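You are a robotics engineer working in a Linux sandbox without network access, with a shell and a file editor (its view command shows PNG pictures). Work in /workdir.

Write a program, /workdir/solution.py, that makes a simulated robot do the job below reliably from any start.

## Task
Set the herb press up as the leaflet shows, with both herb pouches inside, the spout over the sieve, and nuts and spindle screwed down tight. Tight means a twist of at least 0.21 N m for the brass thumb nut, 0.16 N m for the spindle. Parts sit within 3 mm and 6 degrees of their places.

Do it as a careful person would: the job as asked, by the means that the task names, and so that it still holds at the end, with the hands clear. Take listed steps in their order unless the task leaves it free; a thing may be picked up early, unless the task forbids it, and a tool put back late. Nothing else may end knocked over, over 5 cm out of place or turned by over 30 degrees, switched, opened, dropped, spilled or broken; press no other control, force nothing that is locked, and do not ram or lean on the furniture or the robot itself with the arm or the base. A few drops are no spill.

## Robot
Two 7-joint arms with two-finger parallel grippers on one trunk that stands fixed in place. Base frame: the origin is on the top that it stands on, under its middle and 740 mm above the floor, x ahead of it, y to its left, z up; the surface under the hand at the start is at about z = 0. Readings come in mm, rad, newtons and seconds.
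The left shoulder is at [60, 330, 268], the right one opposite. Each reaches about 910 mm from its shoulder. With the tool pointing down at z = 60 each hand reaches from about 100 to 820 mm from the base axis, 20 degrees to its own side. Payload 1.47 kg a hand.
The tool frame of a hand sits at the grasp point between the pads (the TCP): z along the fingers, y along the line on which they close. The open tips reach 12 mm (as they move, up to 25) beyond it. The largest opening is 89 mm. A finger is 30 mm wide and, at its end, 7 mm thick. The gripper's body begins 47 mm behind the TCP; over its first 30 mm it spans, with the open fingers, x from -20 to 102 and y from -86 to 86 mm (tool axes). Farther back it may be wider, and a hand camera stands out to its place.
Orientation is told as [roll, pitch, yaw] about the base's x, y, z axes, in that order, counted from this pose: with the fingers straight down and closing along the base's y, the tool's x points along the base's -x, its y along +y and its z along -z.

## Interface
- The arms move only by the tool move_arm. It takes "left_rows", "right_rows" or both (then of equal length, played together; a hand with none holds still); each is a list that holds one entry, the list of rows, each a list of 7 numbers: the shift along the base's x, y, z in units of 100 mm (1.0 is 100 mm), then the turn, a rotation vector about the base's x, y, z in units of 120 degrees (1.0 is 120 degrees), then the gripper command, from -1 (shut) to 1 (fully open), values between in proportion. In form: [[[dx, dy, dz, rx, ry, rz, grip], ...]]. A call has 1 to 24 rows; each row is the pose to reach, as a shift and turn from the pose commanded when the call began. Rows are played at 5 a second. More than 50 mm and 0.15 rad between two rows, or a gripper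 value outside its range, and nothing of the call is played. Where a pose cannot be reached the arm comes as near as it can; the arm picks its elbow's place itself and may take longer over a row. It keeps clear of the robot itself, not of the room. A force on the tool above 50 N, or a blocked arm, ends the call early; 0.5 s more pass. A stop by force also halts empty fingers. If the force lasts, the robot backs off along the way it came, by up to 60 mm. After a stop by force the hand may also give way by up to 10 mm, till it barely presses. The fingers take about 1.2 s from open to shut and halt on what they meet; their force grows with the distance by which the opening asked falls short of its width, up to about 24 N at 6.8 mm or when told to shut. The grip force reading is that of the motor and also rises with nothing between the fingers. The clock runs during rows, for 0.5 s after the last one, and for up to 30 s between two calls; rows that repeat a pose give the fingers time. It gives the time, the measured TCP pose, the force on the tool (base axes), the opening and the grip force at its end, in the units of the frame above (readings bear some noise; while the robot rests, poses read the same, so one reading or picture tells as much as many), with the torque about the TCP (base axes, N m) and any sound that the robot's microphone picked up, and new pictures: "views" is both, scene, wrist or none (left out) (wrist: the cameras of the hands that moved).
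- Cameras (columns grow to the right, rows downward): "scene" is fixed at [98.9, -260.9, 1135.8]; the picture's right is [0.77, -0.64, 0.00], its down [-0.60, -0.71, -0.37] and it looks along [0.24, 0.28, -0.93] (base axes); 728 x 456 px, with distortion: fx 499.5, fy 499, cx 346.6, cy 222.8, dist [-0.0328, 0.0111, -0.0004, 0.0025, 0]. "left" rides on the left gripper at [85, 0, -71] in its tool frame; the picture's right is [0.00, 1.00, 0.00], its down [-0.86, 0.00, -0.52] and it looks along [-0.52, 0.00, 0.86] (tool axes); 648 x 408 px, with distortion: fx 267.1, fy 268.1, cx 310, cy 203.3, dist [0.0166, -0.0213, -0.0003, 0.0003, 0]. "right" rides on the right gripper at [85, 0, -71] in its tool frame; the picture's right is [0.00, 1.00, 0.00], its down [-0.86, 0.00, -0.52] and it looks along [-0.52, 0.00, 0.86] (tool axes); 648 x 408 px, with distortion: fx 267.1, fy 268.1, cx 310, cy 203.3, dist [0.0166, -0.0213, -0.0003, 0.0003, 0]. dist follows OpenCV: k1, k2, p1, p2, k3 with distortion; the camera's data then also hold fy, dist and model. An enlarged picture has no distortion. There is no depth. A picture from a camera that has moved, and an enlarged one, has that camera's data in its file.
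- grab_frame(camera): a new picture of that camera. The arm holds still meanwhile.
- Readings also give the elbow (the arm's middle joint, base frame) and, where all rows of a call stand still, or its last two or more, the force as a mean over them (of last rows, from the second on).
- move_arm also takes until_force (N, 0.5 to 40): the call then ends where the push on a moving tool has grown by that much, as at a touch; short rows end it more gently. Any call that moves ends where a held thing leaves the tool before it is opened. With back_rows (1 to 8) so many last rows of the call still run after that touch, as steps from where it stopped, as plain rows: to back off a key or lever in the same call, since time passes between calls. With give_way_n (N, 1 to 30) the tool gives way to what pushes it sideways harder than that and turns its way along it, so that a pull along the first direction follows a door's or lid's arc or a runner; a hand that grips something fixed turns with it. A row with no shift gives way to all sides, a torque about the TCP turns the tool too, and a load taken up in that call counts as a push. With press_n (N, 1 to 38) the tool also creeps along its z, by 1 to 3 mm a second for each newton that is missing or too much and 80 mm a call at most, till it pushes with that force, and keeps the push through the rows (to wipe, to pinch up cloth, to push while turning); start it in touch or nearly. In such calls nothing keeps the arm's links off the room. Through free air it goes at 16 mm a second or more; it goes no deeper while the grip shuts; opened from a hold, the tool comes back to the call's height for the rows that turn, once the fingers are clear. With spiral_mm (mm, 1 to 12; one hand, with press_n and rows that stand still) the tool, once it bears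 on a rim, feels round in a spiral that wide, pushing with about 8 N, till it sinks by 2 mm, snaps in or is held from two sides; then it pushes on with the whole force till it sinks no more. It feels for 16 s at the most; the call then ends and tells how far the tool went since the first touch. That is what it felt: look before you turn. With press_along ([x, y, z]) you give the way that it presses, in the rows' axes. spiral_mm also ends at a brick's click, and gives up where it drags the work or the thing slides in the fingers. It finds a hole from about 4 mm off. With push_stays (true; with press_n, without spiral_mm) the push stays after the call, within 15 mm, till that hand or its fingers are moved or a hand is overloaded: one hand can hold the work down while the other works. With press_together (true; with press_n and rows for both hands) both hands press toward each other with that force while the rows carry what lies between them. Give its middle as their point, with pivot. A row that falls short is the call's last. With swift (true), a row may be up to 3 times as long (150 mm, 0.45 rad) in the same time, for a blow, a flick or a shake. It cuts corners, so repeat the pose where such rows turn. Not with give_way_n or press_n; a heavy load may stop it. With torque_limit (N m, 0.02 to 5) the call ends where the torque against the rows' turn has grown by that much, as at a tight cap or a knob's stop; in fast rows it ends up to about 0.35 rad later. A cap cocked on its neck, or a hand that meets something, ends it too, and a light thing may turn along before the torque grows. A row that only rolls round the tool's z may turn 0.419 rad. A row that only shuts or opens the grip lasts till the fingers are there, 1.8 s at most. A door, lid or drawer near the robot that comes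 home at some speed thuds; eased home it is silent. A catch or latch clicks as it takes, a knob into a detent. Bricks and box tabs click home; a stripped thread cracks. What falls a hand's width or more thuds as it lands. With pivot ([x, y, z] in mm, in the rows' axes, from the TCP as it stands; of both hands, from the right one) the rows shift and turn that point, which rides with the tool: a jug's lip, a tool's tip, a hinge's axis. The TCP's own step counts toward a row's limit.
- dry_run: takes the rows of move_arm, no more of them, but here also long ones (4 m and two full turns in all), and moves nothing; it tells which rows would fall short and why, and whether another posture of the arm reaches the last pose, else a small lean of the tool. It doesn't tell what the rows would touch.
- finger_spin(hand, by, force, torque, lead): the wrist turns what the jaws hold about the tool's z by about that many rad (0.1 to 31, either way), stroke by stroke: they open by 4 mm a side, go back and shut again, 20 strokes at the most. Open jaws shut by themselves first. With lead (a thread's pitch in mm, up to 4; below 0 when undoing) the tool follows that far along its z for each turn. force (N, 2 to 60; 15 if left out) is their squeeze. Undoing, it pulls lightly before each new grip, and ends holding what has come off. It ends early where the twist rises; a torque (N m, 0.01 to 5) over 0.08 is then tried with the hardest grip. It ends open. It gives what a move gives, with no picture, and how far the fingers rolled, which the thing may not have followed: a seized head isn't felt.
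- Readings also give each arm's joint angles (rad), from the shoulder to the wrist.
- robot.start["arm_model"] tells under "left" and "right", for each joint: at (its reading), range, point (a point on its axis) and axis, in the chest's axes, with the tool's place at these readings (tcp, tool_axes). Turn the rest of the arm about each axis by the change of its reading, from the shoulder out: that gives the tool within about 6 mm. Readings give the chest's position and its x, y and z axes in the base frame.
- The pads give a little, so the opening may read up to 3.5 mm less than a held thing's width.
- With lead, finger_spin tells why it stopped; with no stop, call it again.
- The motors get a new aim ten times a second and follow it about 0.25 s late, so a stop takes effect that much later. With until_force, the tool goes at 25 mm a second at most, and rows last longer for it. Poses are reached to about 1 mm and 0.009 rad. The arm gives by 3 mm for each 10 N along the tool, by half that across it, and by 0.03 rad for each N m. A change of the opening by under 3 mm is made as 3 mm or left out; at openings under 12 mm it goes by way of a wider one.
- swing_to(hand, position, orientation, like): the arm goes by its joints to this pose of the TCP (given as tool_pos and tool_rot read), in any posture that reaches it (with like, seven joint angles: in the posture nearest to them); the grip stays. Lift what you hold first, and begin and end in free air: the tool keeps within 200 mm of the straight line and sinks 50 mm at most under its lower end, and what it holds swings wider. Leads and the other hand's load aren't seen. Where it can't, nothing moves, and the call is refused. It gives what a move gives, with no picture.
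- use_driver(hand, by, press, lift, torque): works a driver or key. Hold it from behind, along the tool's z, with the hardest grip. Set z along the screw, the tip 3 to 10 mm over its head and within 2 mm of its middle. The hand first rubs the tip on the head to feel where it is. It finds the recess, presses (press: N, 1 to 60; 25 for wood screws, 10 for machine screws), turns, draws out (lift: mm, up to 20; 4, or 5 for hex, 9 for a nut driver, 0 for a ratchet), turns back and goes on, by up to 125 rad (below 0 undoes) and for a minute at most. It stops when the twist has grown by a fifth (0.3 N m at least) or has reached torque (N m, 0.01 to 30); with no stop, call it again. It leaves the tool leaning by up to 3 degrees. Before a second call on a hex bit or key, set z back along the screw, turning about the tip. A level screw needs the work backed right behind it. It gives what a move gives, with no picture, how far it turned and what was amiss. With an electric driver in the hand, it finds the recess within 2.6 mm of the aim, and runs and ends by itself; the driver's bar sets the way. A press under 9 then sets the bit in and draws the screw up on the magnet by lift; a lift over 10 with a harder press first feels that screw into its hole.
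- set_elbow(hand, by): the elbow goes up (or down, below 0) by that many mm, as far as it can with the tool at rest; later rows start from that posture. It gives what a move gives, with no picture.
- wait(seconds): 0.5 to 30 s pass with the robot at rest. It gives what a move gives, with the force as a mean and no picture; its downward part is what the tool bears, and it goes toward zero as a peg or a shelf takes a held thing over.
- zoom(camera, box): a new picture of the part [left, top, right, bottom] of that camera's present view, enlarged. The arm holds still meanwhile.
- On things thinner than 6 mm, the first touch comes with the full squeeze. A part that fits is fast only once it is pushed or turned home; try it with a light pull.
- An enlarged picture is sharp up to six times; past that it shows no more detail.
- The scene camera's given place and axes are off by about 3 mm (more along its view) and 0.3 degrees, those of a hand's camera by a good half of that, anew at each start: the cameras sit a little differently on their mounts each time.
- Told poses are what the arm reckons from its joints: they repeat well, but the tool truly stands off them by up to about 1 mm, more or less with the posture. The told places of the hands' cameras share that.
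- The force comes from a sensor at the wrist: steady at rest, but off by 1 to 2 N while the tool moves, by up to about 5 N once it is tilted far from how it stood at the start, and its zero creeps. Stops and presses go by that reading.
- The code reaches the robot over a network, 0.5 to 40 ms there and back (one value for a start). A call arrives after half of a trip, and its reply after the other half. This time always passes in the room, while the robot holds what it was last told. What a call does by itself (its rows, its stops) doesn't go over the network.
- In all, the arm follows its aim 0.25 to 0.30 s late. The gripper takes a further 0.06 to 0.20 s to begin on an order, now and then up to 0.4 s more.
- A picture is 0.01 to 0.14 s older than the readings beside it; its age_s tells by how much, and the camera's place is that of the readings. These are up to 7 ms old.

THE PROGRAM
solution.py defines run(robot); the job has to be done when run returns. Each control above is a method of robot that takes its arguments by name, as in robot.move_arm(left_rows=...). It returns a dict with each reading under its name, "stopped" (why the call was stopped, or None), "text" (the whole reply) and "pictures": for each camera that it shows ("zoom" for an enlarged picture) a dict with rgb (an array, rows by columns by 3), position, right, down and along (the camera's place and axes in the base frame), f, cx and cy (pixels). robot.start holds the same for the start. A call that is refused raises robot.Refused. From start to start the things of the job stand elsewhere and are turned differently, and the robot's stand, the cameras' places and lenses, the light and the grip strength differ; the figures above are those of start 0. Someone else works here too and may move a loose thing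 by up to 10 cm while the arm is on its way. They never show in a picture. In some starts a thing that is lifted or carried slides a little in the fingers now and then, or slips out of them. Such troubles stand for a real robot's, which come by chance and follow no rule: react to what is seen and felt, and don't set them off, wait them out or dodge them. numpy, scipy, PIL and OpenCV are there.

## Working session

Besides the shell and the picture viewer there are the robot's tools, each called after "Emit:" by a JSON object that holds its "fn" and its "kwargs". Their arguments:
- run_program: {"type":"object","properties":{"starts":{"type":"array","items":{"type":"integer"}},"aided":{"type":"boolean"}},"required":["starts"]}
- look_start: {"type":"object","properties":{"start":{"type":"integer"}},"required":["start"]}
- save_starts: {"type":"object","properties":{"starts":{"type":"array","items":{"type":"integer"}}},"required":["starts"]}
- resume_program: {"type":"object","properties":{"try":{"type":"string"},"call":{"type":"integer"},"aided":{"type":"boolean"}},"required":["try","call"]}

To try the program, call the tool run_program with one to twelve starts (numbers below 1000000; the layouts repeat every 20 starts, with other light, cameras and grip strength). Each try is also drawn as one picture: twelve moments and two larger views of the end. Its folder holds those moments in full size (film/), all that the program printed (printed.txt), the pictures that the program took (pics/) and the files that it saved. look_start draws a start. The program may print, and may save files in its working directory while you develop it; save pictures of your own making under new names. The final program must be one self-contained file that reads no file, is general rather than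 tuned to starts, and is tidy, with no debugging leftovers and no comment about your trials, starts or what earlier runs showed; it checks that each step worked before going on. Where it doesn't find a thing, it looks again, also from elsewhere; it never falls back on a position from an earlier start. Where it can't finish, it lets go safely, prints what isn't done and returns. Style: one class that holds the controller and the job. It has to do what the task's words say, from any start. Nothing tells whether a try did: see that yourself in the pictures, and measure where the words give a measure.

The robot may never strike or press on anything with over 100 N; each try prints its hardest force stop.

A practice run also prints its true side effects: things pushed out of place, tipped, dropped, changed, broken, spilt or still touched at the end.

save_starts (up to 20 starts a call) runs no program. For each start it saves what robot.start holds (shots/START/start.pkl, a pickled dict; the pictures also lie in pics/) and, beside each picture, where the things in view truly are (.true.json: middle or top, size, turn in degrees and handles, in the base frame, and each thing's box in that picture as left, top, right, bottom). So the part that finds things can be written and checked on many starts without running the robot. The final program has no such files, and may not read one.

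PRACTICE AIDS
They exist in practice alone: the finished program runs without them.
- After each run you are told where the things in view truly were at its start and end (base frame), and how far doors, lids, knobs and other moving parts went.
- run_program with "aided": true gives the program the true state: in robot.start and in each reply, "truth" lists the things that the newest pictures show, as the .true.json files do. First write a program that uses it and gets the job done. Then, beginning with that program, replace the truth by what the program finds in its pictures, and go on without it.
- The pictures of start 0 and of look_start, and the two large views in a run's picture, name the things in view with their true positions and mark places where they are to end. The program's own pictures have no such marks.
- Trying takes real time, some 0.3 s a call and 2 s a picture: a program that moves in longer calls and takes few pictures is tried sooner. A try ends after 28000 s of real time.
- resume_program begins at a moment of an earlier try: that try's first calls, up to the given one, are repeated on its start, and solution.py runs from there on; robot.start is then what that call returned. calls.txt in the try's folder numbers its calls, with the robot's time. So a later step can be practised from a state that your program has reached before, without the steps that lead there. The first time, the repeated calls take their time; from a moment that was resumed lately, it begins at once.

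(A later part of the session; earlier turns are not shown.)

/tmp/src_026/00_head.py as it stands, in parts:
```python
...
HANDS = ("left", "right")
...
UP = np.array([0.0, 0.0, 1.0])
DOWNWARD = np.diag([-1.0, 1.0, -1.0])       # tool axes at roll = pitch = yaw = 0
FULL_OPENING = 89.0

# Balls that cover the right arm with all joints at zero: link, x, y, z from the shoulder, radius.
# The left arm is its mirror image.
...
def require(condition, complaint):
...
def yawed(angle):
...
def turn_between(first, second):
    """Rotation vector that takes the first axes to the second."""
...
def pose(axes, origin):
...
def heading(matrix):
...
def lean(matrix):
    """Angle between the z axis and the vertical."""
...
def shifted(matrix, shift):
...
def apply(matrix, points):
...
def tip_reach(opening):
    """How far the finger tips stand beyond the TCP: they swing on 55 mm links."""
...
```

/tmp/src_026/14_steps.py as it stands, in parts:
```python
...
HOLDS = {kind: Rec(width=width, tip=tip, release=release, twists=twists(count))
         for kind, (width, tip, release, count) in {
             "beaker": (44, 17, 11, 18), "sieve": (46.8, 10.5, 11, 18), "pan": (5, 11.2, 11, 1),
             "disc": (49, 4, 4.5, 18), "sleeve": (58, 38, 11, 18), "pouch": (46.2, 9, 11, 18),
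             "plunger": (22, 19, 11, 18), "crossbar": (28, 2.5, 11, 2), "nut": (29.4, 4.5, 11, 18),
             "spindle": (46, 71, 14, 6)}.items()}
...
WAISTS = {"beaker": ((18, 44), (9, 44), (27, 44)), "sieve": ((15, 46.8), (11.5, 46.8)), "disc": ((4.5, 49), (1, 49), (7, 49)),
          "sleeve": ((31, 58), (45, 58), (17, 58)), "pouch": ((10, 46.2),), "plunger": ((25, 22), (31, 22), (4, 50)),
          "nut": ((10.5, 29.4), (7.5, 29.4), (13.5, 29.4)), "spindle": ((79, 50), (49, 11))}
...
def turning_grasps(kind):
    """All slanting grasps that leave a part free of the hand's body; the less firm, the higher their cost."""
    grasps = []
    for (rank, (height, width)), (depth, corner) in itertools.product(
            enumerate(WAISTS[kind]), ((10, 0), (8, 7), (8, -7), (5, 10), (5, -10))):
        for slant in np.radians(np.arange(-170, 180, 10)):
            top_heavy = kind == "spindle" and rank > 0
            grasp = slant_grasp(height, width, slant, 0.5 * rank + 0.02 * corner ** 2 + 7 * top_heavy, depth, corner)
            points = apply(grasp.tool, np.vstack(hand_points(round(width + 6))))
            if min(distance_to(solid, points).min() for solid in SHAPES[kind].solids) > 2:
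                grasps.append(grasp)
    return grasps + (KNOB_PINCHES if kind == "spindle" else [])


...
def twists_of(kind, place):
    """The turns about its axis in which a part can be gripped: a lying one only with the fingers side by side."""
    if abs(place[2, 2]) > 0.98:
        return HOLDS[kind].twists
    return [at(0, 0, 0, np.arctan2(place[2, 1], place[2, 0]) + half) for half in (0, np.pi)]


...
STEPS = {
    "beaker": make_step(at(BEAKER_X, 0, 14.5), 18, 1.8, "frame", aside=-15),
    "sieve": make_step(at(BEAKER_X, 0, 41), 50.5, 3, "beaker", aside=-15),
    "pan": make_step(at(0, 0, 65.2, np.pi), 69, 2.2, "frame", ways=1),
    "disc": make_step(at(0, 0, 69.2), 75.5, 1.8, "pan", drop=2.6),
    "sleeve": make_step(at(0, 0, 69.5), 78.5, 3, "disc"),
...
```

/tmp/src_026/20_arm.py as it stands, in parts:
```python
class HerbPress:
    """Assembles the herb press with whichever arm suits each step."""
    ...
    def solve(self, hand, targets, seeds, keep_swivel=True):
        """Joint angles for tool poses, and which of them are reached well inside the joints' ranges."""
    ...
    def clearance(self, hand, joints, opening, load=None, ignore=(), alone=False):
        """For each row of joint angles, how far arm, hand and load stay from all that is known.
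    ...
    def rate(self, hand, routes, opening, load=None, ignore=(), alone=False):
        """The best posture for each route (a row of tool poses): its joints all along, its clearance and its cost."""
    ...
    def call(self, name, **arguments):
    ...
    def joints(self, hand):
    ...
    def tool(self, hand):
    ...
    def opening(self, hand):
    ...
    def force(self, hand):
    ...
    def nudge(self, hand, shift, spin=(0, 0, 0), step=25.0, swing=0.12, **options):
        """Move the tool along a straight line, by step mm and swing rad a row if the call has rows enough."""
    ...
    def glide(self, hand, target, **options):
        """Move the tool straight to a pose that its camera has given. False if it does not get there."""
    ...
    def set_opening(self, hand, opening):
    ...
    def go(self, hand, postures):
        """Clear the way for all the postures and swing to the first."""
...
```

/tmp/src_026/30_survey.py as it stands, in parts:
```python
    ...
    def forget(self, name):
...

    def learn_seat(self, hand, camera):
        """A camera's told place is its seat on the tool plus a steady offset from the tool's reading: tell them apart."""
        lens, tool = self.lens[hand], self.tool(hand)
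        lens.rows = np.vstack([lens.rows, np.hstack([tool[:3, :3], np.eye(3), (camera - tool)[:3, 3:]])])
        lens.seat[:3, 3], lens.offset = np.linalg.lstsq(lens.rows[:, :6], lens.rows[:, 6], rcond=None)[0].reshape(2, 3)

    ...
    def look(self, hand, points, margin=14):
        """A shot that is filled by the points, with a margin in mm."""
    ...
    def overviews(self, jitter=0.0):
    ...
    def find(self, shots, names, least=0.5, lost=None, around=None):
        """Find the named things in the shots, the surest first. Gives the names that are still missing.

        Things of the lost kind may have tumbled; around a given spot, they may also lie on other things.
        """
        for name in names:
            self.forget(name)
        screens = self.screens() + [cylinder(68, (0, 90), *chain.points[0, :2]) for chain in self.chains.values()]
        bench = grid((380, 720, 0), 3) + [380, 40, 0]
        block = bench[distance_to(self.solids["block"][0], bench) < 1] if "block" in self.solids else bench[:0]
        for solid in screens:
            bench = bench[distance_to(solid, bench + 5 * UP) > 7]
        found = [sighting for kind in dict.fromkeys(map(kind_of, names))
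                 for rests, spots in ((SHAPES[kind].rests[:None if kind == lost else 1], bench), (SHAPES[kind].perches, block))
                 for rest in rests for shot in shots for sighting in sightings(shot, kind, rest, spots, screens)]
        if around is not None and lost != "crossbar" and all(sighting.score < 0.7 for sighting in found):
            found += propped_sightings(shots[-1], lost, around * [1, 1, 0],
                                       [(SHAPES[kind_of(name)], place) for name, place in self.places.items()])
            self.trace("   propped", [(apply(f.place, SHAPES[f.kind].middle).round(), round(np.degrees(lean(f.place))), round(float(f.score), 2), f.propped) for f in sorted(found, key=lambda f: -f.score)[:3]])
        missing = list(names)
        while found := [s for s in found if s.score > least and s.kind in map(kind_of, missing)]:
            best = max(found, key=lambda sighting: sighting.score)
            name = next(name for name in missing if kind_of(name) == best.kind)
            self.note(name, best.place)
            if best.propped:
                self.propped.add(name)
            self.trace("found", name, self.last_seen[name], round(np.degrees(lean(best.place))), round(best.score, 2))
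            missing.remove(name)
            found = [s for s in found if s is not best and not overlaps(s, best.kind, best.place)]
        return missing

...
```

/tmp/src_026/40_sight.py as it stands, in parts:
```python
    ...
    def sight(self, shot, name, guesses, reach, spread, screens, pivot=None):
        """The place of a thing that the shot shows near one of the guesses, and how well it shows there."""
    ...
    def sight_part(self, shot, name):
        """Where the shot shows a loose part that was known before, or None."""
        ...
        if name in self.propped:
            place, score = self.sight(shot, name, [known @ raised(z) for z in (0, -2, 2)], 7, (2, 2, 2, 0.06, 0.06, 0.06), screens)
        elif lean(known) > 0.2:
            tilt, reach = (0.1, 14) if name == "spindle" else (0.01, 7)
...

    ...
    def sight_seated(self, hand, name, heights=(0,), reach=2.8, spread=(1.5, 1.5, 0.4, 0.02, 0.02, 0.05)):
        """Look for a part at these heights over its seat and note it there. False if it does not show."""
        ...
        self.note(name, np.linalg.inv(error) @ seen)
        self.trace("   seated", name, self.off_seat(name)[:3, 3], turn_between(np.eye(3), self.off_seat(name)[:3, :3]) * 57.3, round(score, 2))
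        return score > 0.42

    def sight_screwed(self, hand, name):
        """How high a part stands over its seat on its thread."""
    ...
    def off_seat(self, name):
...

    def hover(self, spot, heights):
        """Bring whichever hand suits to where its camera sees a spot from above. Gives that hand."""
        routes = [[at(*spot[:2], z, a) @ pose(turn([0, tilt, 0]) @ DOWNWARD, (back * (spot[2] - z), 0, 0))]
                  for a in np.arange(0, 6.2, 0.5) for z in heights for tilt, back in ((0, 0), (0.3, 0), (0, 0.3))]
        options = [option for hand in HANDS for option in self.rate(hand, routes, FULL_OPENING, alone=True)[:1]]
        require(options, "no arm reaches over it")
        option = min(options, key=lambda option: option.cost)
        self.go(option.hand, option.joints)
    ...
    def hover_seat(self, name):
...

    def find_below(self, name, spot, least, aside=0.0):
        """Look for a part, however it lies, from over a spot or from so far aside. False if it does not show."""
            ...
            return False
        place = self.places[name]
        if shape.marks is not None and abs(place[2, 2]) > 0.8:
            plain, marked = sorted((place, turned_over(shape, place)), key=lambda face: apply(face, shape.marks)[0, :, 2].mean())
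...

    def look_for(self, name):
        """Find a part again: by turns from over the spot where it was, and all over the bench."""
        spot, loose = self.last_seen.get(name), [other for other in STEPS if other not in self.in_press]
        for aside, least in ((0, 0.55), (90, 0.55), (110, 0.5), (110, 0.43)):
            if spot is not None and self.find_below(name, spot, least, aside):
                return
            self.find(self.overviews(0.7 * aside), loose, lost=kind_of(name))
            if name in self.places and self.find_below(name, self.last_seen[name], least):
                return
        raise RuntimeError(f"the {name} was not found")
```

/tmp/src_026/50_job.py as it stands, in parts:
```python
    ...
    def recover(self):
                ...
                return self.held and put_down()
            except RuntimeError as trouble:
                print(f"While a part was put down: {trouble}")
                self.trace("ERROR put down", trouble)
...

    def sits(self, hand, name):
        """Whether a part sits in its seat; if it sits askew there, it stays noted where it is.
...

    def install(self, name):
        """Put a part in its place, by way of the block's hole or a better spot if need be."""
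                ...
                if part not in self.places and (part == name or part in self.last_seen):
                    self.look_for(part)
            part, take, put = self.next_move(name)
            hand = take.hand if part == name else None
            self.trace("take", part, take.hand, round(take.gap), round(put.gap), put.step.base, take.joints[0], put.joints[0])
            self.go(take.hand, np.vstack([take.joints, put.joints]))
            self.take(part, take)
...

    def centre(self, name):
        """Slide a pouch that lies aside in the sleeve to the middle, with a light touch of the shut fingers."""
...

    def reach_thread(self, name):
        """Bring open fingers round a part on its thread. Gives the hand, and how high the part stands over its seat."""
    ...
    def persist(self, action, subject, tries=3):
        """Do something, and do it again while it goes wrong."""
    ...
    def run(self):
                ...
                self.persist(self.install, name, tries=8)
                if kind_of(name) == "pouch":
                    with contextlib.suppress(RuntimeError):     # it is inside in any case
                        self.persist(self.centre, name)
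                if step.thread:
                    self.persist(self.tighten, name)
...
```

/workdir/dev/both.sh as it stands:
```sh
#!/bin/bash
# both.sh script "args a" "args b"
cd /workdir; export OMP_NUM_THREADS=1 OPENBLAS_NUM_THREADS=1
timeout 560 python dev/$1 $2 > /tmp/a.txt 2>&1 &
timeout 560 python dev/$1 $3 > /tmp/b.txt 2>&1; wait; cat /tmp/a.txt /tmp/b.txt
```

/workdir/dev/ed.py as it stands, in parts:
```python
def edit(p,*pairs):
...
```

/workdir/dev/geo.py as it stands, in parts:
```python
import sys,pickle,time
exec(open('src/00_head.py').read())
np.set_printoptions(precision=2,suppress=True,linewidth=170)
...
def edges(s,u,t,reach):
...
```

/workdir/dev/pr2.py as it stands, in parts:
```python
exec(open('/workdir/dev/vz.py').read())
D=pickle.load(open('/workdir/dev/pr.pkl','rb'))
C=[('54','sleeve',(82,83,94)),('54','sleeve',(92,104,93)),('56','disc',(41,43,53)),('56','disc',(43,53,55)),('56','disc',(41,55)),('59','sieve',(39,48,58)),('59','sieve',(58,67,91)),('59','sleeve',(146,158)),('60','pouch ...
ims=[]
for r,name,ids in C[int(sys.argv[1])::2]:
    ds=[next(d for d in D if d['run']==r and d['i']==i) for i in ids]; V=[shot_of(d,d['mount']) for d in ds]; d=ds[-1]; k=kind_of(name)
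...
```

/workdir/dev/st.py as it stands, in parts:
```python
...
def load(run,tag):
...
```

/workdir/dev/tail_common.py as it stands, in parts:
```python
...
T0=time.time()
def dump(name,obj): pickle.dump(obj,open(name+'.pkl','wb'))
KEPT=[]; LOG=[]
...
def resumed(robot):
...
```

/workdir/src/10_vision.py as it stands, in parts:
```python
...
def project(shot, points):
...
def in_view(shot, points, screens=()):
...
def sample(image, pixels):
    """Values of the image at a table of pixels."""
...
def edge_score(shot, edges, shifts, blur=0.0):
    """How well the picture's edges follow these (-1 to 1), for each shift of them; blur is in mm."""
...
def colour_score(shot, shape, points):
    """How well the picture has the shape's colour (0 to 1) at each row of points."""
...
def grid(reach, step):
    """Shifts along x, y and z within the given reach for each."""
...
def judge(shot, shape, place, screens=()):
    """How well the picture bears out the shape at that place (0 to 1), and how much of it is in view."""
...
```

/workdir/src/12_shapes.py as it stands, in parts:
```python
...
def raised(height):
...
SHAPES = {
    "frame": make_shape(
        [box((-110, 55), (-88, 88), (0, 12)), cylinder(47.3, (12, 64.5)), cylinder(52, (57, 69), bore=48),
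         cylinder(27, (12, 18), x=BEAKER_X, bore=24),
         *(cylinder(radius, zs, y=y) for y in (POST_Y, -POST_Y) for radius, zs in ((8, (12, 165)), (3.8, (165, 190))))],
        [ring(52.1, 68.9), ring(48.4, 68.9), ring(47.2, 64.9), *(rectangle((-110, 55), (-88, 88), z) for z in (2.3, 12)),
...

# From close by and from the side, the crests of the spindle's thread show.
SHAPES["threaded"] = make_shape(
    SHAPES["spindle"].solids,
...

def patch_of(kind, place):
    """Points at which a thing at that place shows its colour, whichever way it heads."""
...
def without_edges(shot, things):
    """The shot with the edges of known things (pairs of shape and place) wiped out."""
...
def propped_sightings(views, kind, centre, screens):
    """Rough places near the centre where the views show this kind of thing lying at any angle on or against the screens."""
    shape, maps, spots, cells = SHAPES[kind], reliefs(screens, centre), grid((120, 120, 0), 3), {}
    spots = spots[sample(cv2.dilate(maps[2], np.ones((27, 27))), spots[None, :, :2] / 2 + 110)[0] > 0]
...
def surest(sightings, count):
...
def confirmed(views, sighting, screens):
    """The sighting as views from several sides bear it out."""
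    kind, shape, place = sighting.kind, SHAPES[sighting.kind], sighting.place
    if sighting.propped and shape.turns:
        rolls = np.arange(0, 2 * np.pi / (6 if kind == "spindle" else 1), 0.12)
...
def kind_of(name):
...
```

```bash
cd /workdir; cat > dev/pr4.py <<'EOF'
exec(open('/workdir/dev/vz.py').read())
sh=SHAPES['disc']; sh.edges=sh.edges+[sh.marks]
src=open('/workdir/dev/pr2.py').read().split('\n',1)[1].replace("in C[int(sys.argv[1])::2]","in [c for c in C if c[1]=='disc'][int(sys.argv[1])::2]")
exec(src)
EOF
time dev/both.sh pr4.py 0 1
```

```text
56 disc (41, 43, 53) [3. 8. 5.] [14  5 79] 2 0.86P; [14  5 79] 2 0.86P; [14  5 79] 0 0.85P; | [15  5 80] 3
56 disc (41, 55) [1. 6. 4.] [13  4 78] 3 0.85P; [13  4 78] 3 0.85P; [13  4 78] 2 0.85P; | [15  5 80] 3
63 disc (37, 47) [2. 7. 3.] [ 21 -12  86] 32 0.72P; [ 22 -12  89] 40 0.52P; [17 -9 95] 32 0.37P; | [ 22 -12  87] 33
56 disc (43, 53, 55) [2. 8. 6.] [14  4 77] 1 0.83P; [14  4 77] 2 0.83P; [12  5 77] 25 0.71P; | [15  5 80] 3
63 disc (37, 47, 57) [2. 9. 5.] [ 21 -12  86] 33 0.81P; [ 22 -13  87] 39 0.72P; [ 19 -12  91] 30 0.62P; | [ 22 -12  87] 33
real	0m39.929s
user	1m11.336s
sys	0m0.404s
```

```bash
cd /workdir; grep -h "ERROR" runs/01[5-9]_*/log.txt runs/02[0-4]_*/log.txt | cut -d' ' -f3- | sort | uniq -c | sort -rn | head -50
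```

```text
     10 spindle it does not show in the fingers
      7 nut 2 the nut 2 was not found
      7 beaker no arm can take it
      6 spindle it was not found
      5 spindle there is no spot to put it down
      5 plunger it is no longer where it was
      4 plunger it does not sit right
      4 pan it is no longer where it was
      4 beaker the fingers met something on the way down
      3 sleeve it slipped while it was lifted
      3 sieve it is no longer where it was
      3 plunger no arm can take it
      3 pan the fingers do not get down round it
      3 pan it slipped while it was lifted
      2 sleeve the right arm was stopped on its way
      2 sleeve it is no longer where it was
      2 sieve it slipped while it was lifted
      2 sieve KeyError('sieve')
      2 plunger the left arm was stopped on its way
      2 plunger no arm reaches over it
      2 pan the right arm finds no clear way
      2 nut 2 the right arm was stopped on its way
      2 nut 1 it slipped while it was lifted
      2 nut 1 RuntimeError('the fingers met something on the way down')
      2 disc the right arm was stopped on its way
      2 disc it is no longer where it was
      2 disc RuntimeError('no plan')
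      2 beaker the left arm was stopped on its way
      1 spindle the fingers met something beside it
      1 spindle it slipped while it was lifted
      1 spindle it does not go into its seat
      1 spindle RuntimeError('no plan')
      1 sieve the right arm was stopped on its way
      1 sieve it was not found
      1 sieve RuntimeError('the right arm was stopped on its way')
      1 sieve RuntimeError('no plan')
      1 sieve RuntimeError('it is no longer where it was')
      1 put down it does not show in the fingers
      1 pouch 2 the left arm was stopped on its way
      1 pouch 2 it is no longer where it was
      1 pouch 2 it does not show in the fingers
      1 pouch 1 the left arm was stopped on its way
      1 pouch 1 it does not show in the fingers
      1 pouch 1 RuntimeError('no plan')
      1 plunger the fingers did not close on it
      1 plunger it slipped while it was lifted
      1 plunger it slipped over its seat
      1 nut 2 RuntimeError('no righting')
      1 nut 1 the right arm was stopped on its way
      1 nut 1 RuntimeError('the left arm was stopped on its way')
```

```bash
cd /workdir; cat > /tmp/e1.py <<'EOF'
exec(open('/workdir/dev/ed.py').read())
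edit('src/12_shapes.py',
('''# From close by and from the side, the crests of the spindle's thread show.
''','''# From close by the disc's grooves show, and from the side the crests of the spindle's thread.
SHAPES["grooved"] = Rec(**{**vars(SHAPES["disc"]), "edges": [*SHAPES["disc"].edges, SHAPES["disc"].marks]})
'''),
('''def patch_of(kind, place):''','''def close_up(kind):
    return "grooved" if kind == "disc" else kind


def patch_of(kind, place):'''),
('''    shape, maps, spots, cells = SHAPES[kind], reliefs''','''    shape, maps, spots, cells = SHAPES[close_up(kind)], reliefs'''),
('''    kind, shape, place = sighting.kind, SHAPES[sighting.kind], sighting.place
''','''    kind, place = close_up(sighting.kind), sighting.place
    shape = SHAPES[kind]
'''))
edit('src/14_steps.py',
('enumerate(WAISTS[kind])','enumerate(WAISTS.get(kind, ()))'),
('''    if abs(place[2, 2]) > 0.98:
        return HOLDS''','''    if abs(place[2, 2]) > 0.98 or kind not in WAISTS:
        return HOLDS'''))
edit('src/30_survey.py',
('''    def learn_seat(''','''    def unexplained(self, shot, name, error=np.eye(4)):
        """The shot without the edges of all known things but the named one."""
        return without_edges(shot, [(SHAPES[kind_of(other)], error @ place)
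                                    for other, place in self.places.items() if other != name])

    def learn_seat('''),
('''        Things of the lost kind may have tumbled; around a given spot, they may also lie on other things.
''','''        Things of the lost kind may have tumbled. In shots from around a spot, they may also lie on other things.
'''),
('''        if around is not None and lost != "crossbar" and all(sighting.score < 0.7 for sighting in found):
            found += propped_sightings(shots[-1], lost, around * [1, 1, 0],
                                       [(SHAPES[kind_of(name)], place) for name, place in self.places.items()])
''','''        if around is not None:
            for shot in shots:
                shot.wiped = self.unexplained(shot, names[0])
            found = [confirmed(shots, sighting, screens) for sighting in surest(found, 10)]
            if all(sighting.score < 0.7 for sighting in found):
                found += [confirmed(shots, start, screens) for start in propped_sightings(shots, lost, around, screens)]
'''),
('''            if best.propped:
                self.propped.add(name)
''','''            if best.propped:
                self.propped.add(name)
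'''))
edit('src/40_sight.py',
('''            place, score = self.sight(shot, name, [known @ raised(z) for z in (0, -2, 2)], 7, (2, 2, 2, 0.06, 0.06, 0.06), screens)
''','''            place, score = self.sight(shot, close_up(kind_of(name)), [known], 7, (2, 2, 1, 0.03, 0.03, 0.03), screens)
'''),
('''        if min(len(edges[0]) for edges in (rim, inner, top)) < 10 or \\
                (sample(shot.colour, project(shot, top[:1]))[0, :, 2] > 0.14).mean() < 0.85:
            return False
''','''        mouth = apply(self.places["sleeve"], SHAPES["sleeve"].patch[:1])
        olive = [sample(shot.colour, project(shot, points))[0, :, 2] > 0.14 for points in (top[:1], mouth)]
        if min(len(edges[0]) for edges in (rim, inner, top)) < 10 or olive[0].mean() < 0.85 or olive[1].mean() > 0.2:
            return False
        self.trace("   olive", olive[0].mean(), olive[1].mean())
'''),
('''        self.trace("   seated", name, self.off_seat(name)[:3, 3], turn_between(np.eye(3), self.off_seat(name)[:3, :3]) * 57.3, round(score, 2))
        return score > 0.42
''','''        patch = apply(seen, shape.patch[0])
        patch = patch[in_view(shot, patch, screens)]
        tint = colour_score(shot, shape, patch[None])[0] if len(patch) else 0
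        fresh = judge(self.unexplained(shot, name, error), shape, seen, screens)[0]
        face_up = name != "disc" or edge_score(shot, apply(seen, shape.marks), grid((1, 1, 0), 0.5)).max() > 0.35
        self.trace("   seated", name, self.off_seat(name)[:3, 3], turn_between(np.eye(3), self.off_seat(name)[:3, :3]) * 57.3, np.round([score, fresh, tint, face_up], 2))
        return score > 0.42 and fresh > 0.3 and tint > 0.3 and face_up
'''))
s=open('src/40_sight.py').read()
a=s.index('    def find_below'); b=s.index('        place = self.places[name]\n        if shape.marks')
s=s[:a]+'''    def find_around(self, name, spot, least):
        """Look for a part, however it lies, from three sides of a spot. False if it does not show."""
        kind, before, spot, shots = kind_of(name), self.places.get(name), spot * [1, 1, 0], []
        for bearing in self.rng.uniform(0, 7) + np.array([0, 2.1, 4.2]):
            with contextlib.suppress(RuntimeError):
                shots.append(self.look(self.hover(spot, (250, 290, 330), bearing), spot[None], 150))
        if not shots:
            return before is not None
        if self.find(shots, [name], least, kind, spot):
            return False
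        shape, close = SHAPES[kind], self.look(shots[-1].hand, self.last_seen[name][None], 65)
'''+s[b:]
a=s.index('    def look_for')
s=s[:a]+'''    def look_for(self, name):
        """Find a part again: by turns round the spot where it was, and all over the bench."""
        spot, loose = self.last_seen.get(name), [other for other in STEPS if other not in self.in_press]
        for jitter, least in ((0, 0.52), (60, 0.47), (75, 0.42)):
            if spot is not None and self.find_around(name, spot, least):
                return
            self.find(self.overviews(jitter), loose, least, kind_of(name))
            if name in self.places and self.find_around(name, self.last_seen[name], least):
                return
        raise RuntimeError(f"the {name} was not found")
'''
open('src/40_sight.py','w').write(s)
edit('src/40_sight.py',
('''    def hover(self, spot, heights):
        """Bring whichever hand suits to where its camera sees a spot from above. Gives that hand."""
''','''    def hover(self, spot, heights, bearing=None):
        """Bring whichever hand suits to where its camera sees a spot from above, best from that bearing. Gives the hand."""
'''),
('''        options = [option for hand in HANDS for option in self.rate(hand, routes, FULL_OPENING, alone=True)[:1]]
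        require(options, "no arm reaches over it")
''','''        options = [option for hand in HANDS for option in self.rate(hand, routes, FULL_OPENING, alone=True)]
        require(options, "no arm reaches over it")
        for option in options if bearing is not None else ():
            eye = apply(option.route[0], self.lens[option.hand].seat[:3, 3])
            option.cost += np.linalg.norm((eye - spot - 110 * yawed(bearing)[0])[:2]) / 25
'''))
EOF
python /tmp/e1.py; sed -n '/def hover(/,/def hover_seat/p' src/40_sight.py; cat dev/lint.py | head -30
```

```text
    def hover(self, spot, heights, bearing=None):
        """Bring whichever hand suits to where its camera sees a spot from above, best from that bearing. Gives the hand."""
        routes = [[at(*spot[:2], z, a) @ pose(turn([0, tilt, 0]) @ DOWNWARD, (back * (spot[2] - z), 0, 0))]
                  for a in np.arange(0, 6.2, 0.5) for z in heights for tilt, back in ((0, 0), (0.3, 0), (0, 0.3))]
        options = [option for hand in HANDS for option in self.rate(hand, routes, FULL_OPENING, alone=True)]
        require(options, "no arm reaches over it")
        for option in options if bearing is not None else ():
            eye = apply(option.route[0], self.lens[option.hand].seat[:3, 3])
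            option.cost += np.linalg.norm((eye - spot - 110 * yawed(bearing)[0])[:2]) / 25
        option = min(options, key=lambda option: option.cost)
        self.go(option.hand, option.joints)
        if self.opening(option.hand) < 40:
            self.set_opening(option.hand, 70)
        return option.hand

    def hover_seat(self, name):
# undefined globals, unknown self.attributes, unused functions
import ast,sys,builtins,symtable,re
src=open(sys.argv[1]).read(); top=symtable.symtable(src,'s','exec')
defined={s.get_name() for s in top.get_symbols() if s.is_assigned() or s.is_imported() or s.is_namespace()}|set(dir(builtins))
def walk(t):
    for s in t.get_symbols():
        if s.is_global() and s.is_referenced() and s.get_name() not in defined: print('UNDEFINED',s.get_name(),'in',t.get_name())
    for c in t.get_children(): walk(c)
walk(top)
have=set(re.findall(r'def (\w+)\(self',src))|set(re.findall(r'self\.(\w+)(?:\[\w+\])?(?:, self\.\S+)* = ',src))|set(re.findall(r'HerbPress\.(\w+)=',src))
for a in sorted(set(re.findall(r'self\.(\w+)',src))-have): print('NO ATTRIBUTE',a)
main=src.split('# ---- dev only')[0]
for f in re.findall(r'def (\w+)\(',main)+re.findall(r'^([A-Z_]+) =',main,re.M):
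    if len(re.findall(r'\b'+f+r'\b',main))<2 and f!='__init__': print('UNUSED',f)
for i,l in enumerate(main.split('\n')):
    if len(l)>124 and 'self.trace' not in l and len(sys.argv)>2: print('LONG',i+1,len(l))
```

```bash
cd /workdir; grep -h "slid " runs/024_*/log.txt runs/026_*/log.txt | awk -F'[][]' '{print $4}' | awk '{print $3}' | sort -n | tr '\n' ' '; echo; grep -h -B6 -A6 "slid " runs/024_start40/log.txt | head -40 | cut -c1-200
```

```text
-5.36 -5.16 -5.16 -5.06 -5.06 -5.06 -4.96 -4.96 -4.96 -4.96 -4.86 -4.86 -4.86 -4.86 -4.86 -4.86 -4.76 -4.76 -4.76 -4.76 -4.76 -4.66 -4.56 -4.56 -4.46 -4.36 -4.36 -4.26 -4.26 -4.26 -4.06 -3.86 -3.86 -3.76 
344    down [-0.03 -0.99  0.  ] [-0.36 -0.83 -0.15] [-0.2  0.3  0.2] 45.5
350    let go 56.0 [-0.1  0.2  0. ]
350   [shot 48 ]
350    frame [ 0.02 -0.07 -0.36] 0.78
350    seated pouch 1 [-3.33 -0.69]
358   call move_arm stopped in row 8 (left hand): the force on the tool changed by as much as was asked; the commanded pose now lies on the row's line, as far along as the tool got
362    slid [ 3.33  0.69 -0.  ] [ 3.5   0.44 -4.56] [-0.6  0.4  1.2]
365   [shot 49 ]
365    frame [-0.02 -0.06  0.02] 0.79
365    seated pouch 1 [0.87 1.11]
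373   call move_arm stopped in row 8 (left hand): the force on the tool changed by as much as was asked; the commanded pose now lies on the row's line, as far along as the tool got
377    slid [-0.87 -1.11 -0.  ] [-0.88 -1.7  -4.86] [0.9 0.3 2.5]
380   [shot 50 ]
380    frame [ 0.17 -0.05  0.36] 0.79
380    seated pouch 1 [-0.63  1.11]
380 STEP pouch 2
380 take pouch 2 left 34 35 frame [ 0.55  0.4   0.    1.87 -0.    0.87  1.94] [ 0.86  0.19  0.    1.93 -0.    1.02  1.91]
387   [shot 51 ]
```

```bash
cd /workdir; cat > /tmp/e1.py <<'EOF'
exec(open('/workdir/dev/ed.py').read())
s=open('src/50_job.py').read()
a=s.index('    def centre(self'); b=s.index('    def reach_thread')
s=s[:a]+s[b:]
a=s.index('    def sits(self'); b=s.index('    def install(self')
s=s[:a]+'''    def aside(self, name):
        """How a part's middle lies from the axis of the press."""
        return (self.last_seen[name] - self.places["frame"][:3, 3]) * [1, 1, 0]

    def slide(self, name, spot, shift):
        """Touch a flat part lightly at a spot with the shut fingers and slide it. Gives the hand, or None if it is not there."""
        top = apply(self.places[name], SHAPES[kind_of(name)].bounds)[:, 2].max()
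        routes = [[pose(yawed(a) @ DOWNWARD, (*spot[:2], z)) for z in (205, top + 7 + tip_reach(0))] for a in np.arange(0, 6.2, 0.4)]
        ways = [way for hand in HANDS for way in self.rate(hand, routes, 0, ignore=[name, *self.in_press], alone=True)]
        require(ways, "no arm reaches into the press")
        way = min(ways, key=lambda way: way.cost)
        hand = way.hand
        self.go(hand, way.joints)
        self.set_opening(hand, 0)
        self.glide(hand, way.route[0])
        felt = (self.glide(hand, way.route[1], until_force=3)
                and not self.nudge(hand, (self.last_seen[name][2] - top - 2) * UP, step=1, until_force=2))
        self.trace("   felt", felt, (self.tool(hand) - way.route[1])[:3, 3])
        if felt and shift.any():
            self.nudge(hand, shift, step=0.6, press_n=1.5)
            self.trace("   slid", shift, (self.tool(hand) - way.route[1])[:3, 3], self.force(hand))
        self.nudge(hand, (way.route[0] - self.tool(hand))[2, 3] * UP)
        self.set_opening(hand, 60)
        return hand if felt else None

    def lies_in_sleeve(self, hand, name):
        """Whether a pouch is seen and felt in the sleeve. If it lies aside there, it is slid to the middle."""
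        if not any(self.sight_seated(self.hover_seat(name) if attempt else hand, name) for attempt in range(3)):
            return False
        for _ in range(3):
            off = self.aside(name) * (np.linalg.norm(self.aside(name)) > 1.4)
            off += 0.6 * off / max(np.linalg.norm(off), 1)      # it gives a little before it follows
            hand = self.slide(name, self.last_seen[name] - off / 2, -off)
            if not hand:
                return False
            if not off.any() or not self.sight_seated(hand, name) or np.linalg.norm(self.aside(name)) < 1.4:
                break
        return True

    def sits(self, hand, name):
        """Whether a part sits in its seat; if it sits askew there, it stays noted where it is.

        A part that is a little off centre is set in once more, and then left as it is.
        """
        if kind_of(name) == "pouch":
            return self.lies_in_sleeve(hand, name) or self.forget(name)
        if STEPS[name].thread:
            if self.sight_screwed(hand, name) is not None:
                return True
        else:
            tolerance = 4 if name in self.off_centre else 2.5
            for attempt in range(3):
                hand = self.hover_seat(name) if attempt else hand
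                if self.sight_seated(hand, name):
                    off = self.off_seat(name)
                    if np.hypot(*off[:2, 3]) < tolerance and lean(off) < 0.07 and (name != "pan" or abs(heading(off)) < 0.06):
                        return True
                    self.off_centre.add(name)
        if not self.sight_seated(hand, name, np.arange(0, 15, 1.5), 7, (3, 3, 2, 0.08, 0.08, 0.1)):
            self.forget(name)
        return False

'''+s[b:]
open('src/50_job.py','w').write(s)
edit('src/50_job.py',
('''                if kind_of(name) == "pouch":
                    with contextlib.suppress(RuntimeError):     # it is inside in any case
                        self.persist(self.centre, name)
''',''),
('''                    self.look_for(part)
            part, take, put''','''                    self.look_for(part)
            if name == "disc" and 7 < np.linalg.norm(self.aside(name)) < 35 and self.last_seen[name][2] < 100:
                hand = self.slide(name, self.last_seen[name], -self.aside(name))     # no finger fits by the pan's wall
                continue
            part, take, put'''),
('''            except RuntimeError as trouble:
                print(f"{subject}: {trouble}")''','''            except TROUBLES as trouble:
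                print(f"{subject}: {trouble}")'''),
('''        except RuntimeError as trouble:
            print(f"Not done''','''        except TROUBLES as trouble:
            print(f"Not done'''),
('''        except RuntimeError as trouble:
            print(f"The hands''','''        except TROUBLES as trouble:
            print(f"The hands'''))
edit('src/00_head.py',
('''FULL_OPENING = 89.0
''','''FULL_OPENING = 89.0
TROUBLES = (RuntimeError, ValueError, LookupError, cv2.error)
'''))
EOF
python /tmp/e1.py; ./build.sh t_job; python dev/callno.py 026_start56; python dev/callno.py 026_start63; cat dev/t_x.py; cat dev/t_pouch.py; grep -n "DROP\|ERROR" runs/026_start56/log.txt | head; sed -n 1,3p runs/026_start56/calls.txt | cut -c1-200
```

```text
def run(robot):
    self=resumed(robot)
    for g in turning_grasps('spindle'):
        if g.width==11: g.cost-=7
    try: self.persist(self.install,'spindle',tries=8)
    except Exception as e: print(traceback.format_exc()[-500:])
    dump('kept',KEPT)
def run(robot):
    self=resumed(robot); name=self.in_press[-1]; F=self.places['frame']
    hand=min(HANDS,key=lambda h:np.linalg.norm((self.tool(h)-F)[:2,3]))
    def tr(): return [np.array(t['centre'])[:2]-F[:2,3].round() for t in sorted(self.call('grab_frame',camera=hand).get('truth',[]),key=lambda t:t['centre'][2]) if 'pouch' in t['name'] or 'sleeve' in t['name']]
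    self.sight_seated(hand,name); print(tr(),(self.places[name]-F)[:2,3])
    axes=self.tool(hand)[:3,:3]; top=pose(axes,(*F[:2,3],205))
    for d,n,step in (((3,0),2,.6),((-2,0),2,.6),((0,3),2,.6),((0,-3),1,.6),((3,0),1,.6),((-3,0),3.5,.6),((0,-3),3.5,.6),((0,3),2,.2)):
        d=np.array([*d,0.]); over=pose(axes,(*(F[:2,3]-d[:2]/2),98.6+25+tip_reach(0)))
        self.set_opening(hand,0); self.glide(hand,top); self.glide(hand,over,until_force=3); self.nudge(hand,-9*UP,step=1,until_force=2); a=self.tool(hand)[:3,3]; f0=self.force(hand)
        self.nudge(hand,d,step=step,press_n=n); b=self.tool(hand)[:3,3]; f=self.force(hand)
        self.nudge(hand,(205-b[2])*UP); self.set_opening(hand,60); self.sight_seated(hand,name)
        print(d[:2],n,'tool',b-a,f0,f,'truth',*tr(),'seen',(self.places[name]-F)[:2,3])
61:117 ERROR sieve it slipped on the way
124:257 ERROR disc the left arm was stopped on its way
145:268 ERROR disc no arm can take it
174:344 ERROR disc no arm can take it
203:422 ERROR disc no arm can take it
211:444 ERROR disc no arm can take it
219:462 ERROR disc no arm can take it
227:481 ERROR disc no arm can take it
235:498 ERROR disc no arm can take it
1 0.9 s swing_to
2 0.9 s zoom
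3 1.0 s zoom
```

```bash
cd /workdir; cat dev/callno.py; ls runs/026_start56 runs/026_start63 runs/024_start40; cat build.sh
```

```text
import pickle,sys,glob
calls=[l.split() for l in open(f'/workdir/runs/{sys.argv[1]}/calls.txt')]
for f in glob.glob(f'/workdir/runs/{sys.argv[1]}/state_*.pkl'):
    t=pickle.load(open(f,'rb'))['reading']['t']; print(f.split('state_')[1][:-4],t,[(c[0],c[3]) for c in calls if len(c)>3 and c[0].isdigit() and abs(float(c[1])-t)<0.15])
runs/024_start40:
calls.txt
film
film.png
kept.pkl
log.txt
pics
printed.txt
solution.py
state_beaker.pkl
state_crossbar.pkl
state_disc.pkl
state_nut 1.pkl
state_nut 2.pkl
state_pan.pkl
state_plunger.pkl
state_pouch 1.pkl
state_pouch 2.pkl
state_sieve.pkl
state_sleeve.pkl
state_spindle.pkl
state_tighten nut 1.pkl
state_tighten nut 2.pkl
state_tighten spindle.pkl

runs/026_start56:
calls.txt
film
film.png
kept.pkl
log.txt
pics
printed.txt
solution.py

runs/026_start63:
calls.txt
film
film.png
kept.pkl
log.txt
pics
printed.txt
solution.py
#!/bin/bash
cd /workdir; cat src/*.py dev/tail_common.py dev/$1.py > solution.py; python -c "import solution"
python dev/lint.py solution.py
```

```bash
cd /workdir; python - <<'EOF'
exec(open('/workdir/dev/ed.py').read())
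edit('src/50_job.py',
('''        if kind_of(name) == "pouch":
            return self.lies_in_sleeve(hand, name) or self.forget(name)
        if STEPS[name].thread:
''','''        if kind_of(name) == "pouch":
            if self.lies_in_sleeve(hand, name):
                return True
            self.forget(name)
            return False
        if STEPS[name].thread:
'''))
EOF
cat > dev/t_drop.py <<'EOF'
WORD=dict(nut='thumb')
PROB=dict(beaker=(.15,0),sieve=(.15,0),pan=(.15,.2),disc=(.6,0),sleeve=(.15,0),pouch=(.3,0),plunger=(.4,0),crossbar=(.15,.3),nut=(.5,0),spindle=(.4,.3))
def report(self,name,h,how):
    self.call('wait',seconds=2)
    k=kind_of(name); T={str(t['centre']):t for c in (h,'scene') for t in self.call('grab_frame',camera=c).get('truth',[]) if WORD.get(k,k) in t['name']}
    self.trace('DROP',name,how,[(np.round(np.array(t['centre'])-self.places['frame'][:3,3]),t.get('tilt')) for t in T.values()])
    raise RuntimeError('test drop')
_line_up=HerbPress.line_up
def line_up(self,way):
    name=self.held.name; R=self.test_rng
    if way.step.base=='frame' and name in self.to_drop:
        self.to_drop.remove(name); h=way.hand
        for _ in range(30):
            d=np.array([*R.uniform(-38,38,2),R.uniform(0,25)])
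            if np.hypot(*d[:2])>12 and self.clearance(h,self.solve(h,np.array([shifted(self.tool(h),d*k) for k in (.5,1)]),np.tile(self.joints(h),(2,1)))[0],self.opening(h)+8,self.load[h]).min()>5: break
        else: d=np.zeros(3)
        self.nudge(h,d); self.set_opening(h,self.opening(h)+8); report(self,name,h,d.round())
    return _line_up(self,way)
HerbPress.line_up=line_up
_carry=HerbPress.carry
def carry(self,hand,joints):
    name=self.held and self.held.name
    if name in self.to_lose and self.test_rng.random()<.6:
        self.to_lose.remove(name); _carry(self,hand,self.joints(hand)+(joints-self.joints(hand))*self.test_rng.uniform(.2,.9))
        p=self.tool(hand)[:3,3]; self.set_opening(hand,self.opening(hand)+8); report(self,name,hand,('way',(p-self.places['frame'][:3,3]).round()))
    return _carry(self,hand,joints)
HerbPress.carry=carry
def arm(self,R):
    self.test_rng=R; u={n:R.random() for n in STEPS}
    self.to_drop=[n for n in STEPS if u[n]<PROB[kind_of(n)][0]]; self.to_lose=[n for n in STEPS if 0<u[n]-PROB[kind_of(n)][0]<PROB[kind_of(n)][1]]
    self.trace('will drop',self.to_drop,self.to_lose)
def run(robot):
    import builtins; pr=builtins.print; out=['']
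    globals()['print']=lambda *a: out.append(' '.join(map(str,a)))
    R=np.random.default_rng(int(sum(p['rgb'].sum() for p in robot.start.get('pictures',{}).values()))+int(time.time())*(robot.start['t']>1))
    try:
        if robot.start['t']>1:
            self=resumed(robot); self.propped=set(); arm(self,R)
            for name,step in STEPS.items():
                if name in self.in_press: continue
                self.trace('STEP',name); self.persist(self.install,name,tries=8)
                if step.thread: self.persist(self.tighten,name)
        else:
            self=HerbPress(robot); arm(self,R); self.run()
    except Exception as e: out.append(traceback.format_exc()[-300:])
    dump('kept',KEPT); pr(out[-1][-300:],round(time.time()-T0))
EOF
./build.sh t_drop; python dev/callno.py 024_start40
```

```text
NO ATTRIBUTE test_rng
NO ATTRIBUTE to_drop
NO ATTRIBUTE to_lose
nut 2 684.5 [('405', 'move_arm'), ('406', 'zoom')]
pouch 1 310.2 [('198', 'move_arm'), ('199', 'zoom')]
crossbar 479.0 [('306', 'move_arm'), ('307', 'zoom')]
pan 200.8 [('125', 'move_arm'), ('126', 'zoom')]
plunger 412.1 [('266', 'move_arm'), ('267', 'zoom')]
nut 1 516.5 [('332', 'move_arm'), ('333', 'zoom')]
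sieve 118.8 [('73', 'move_arm'), ('74', 'zoom')]
tighten spindle 1010.8 [('547', 'move_arm'), ('548', 'zoom')]
sleeve 269.4 [('170', 'move_arm'), ('171', 'zoom')]
tighten nut 2 727.2 [('431', 'move_arm'), ('432', 'zoom')]
beaker 34.2 [('33', 'swing_to'), ('34', 'zoom')]
tighten nut 1 562.6 [('360', 'move_arm'), ('361', 'zoom')]
spindle 875.6 [('475', 'move_arm'), ('476', 'zoom')]
disc 238.9 [('150', 'move_arm'), ('151', 'zoom')]
pouch 2 380.2 [('243', 'move_arm'), ('244', 'zoom')]
```

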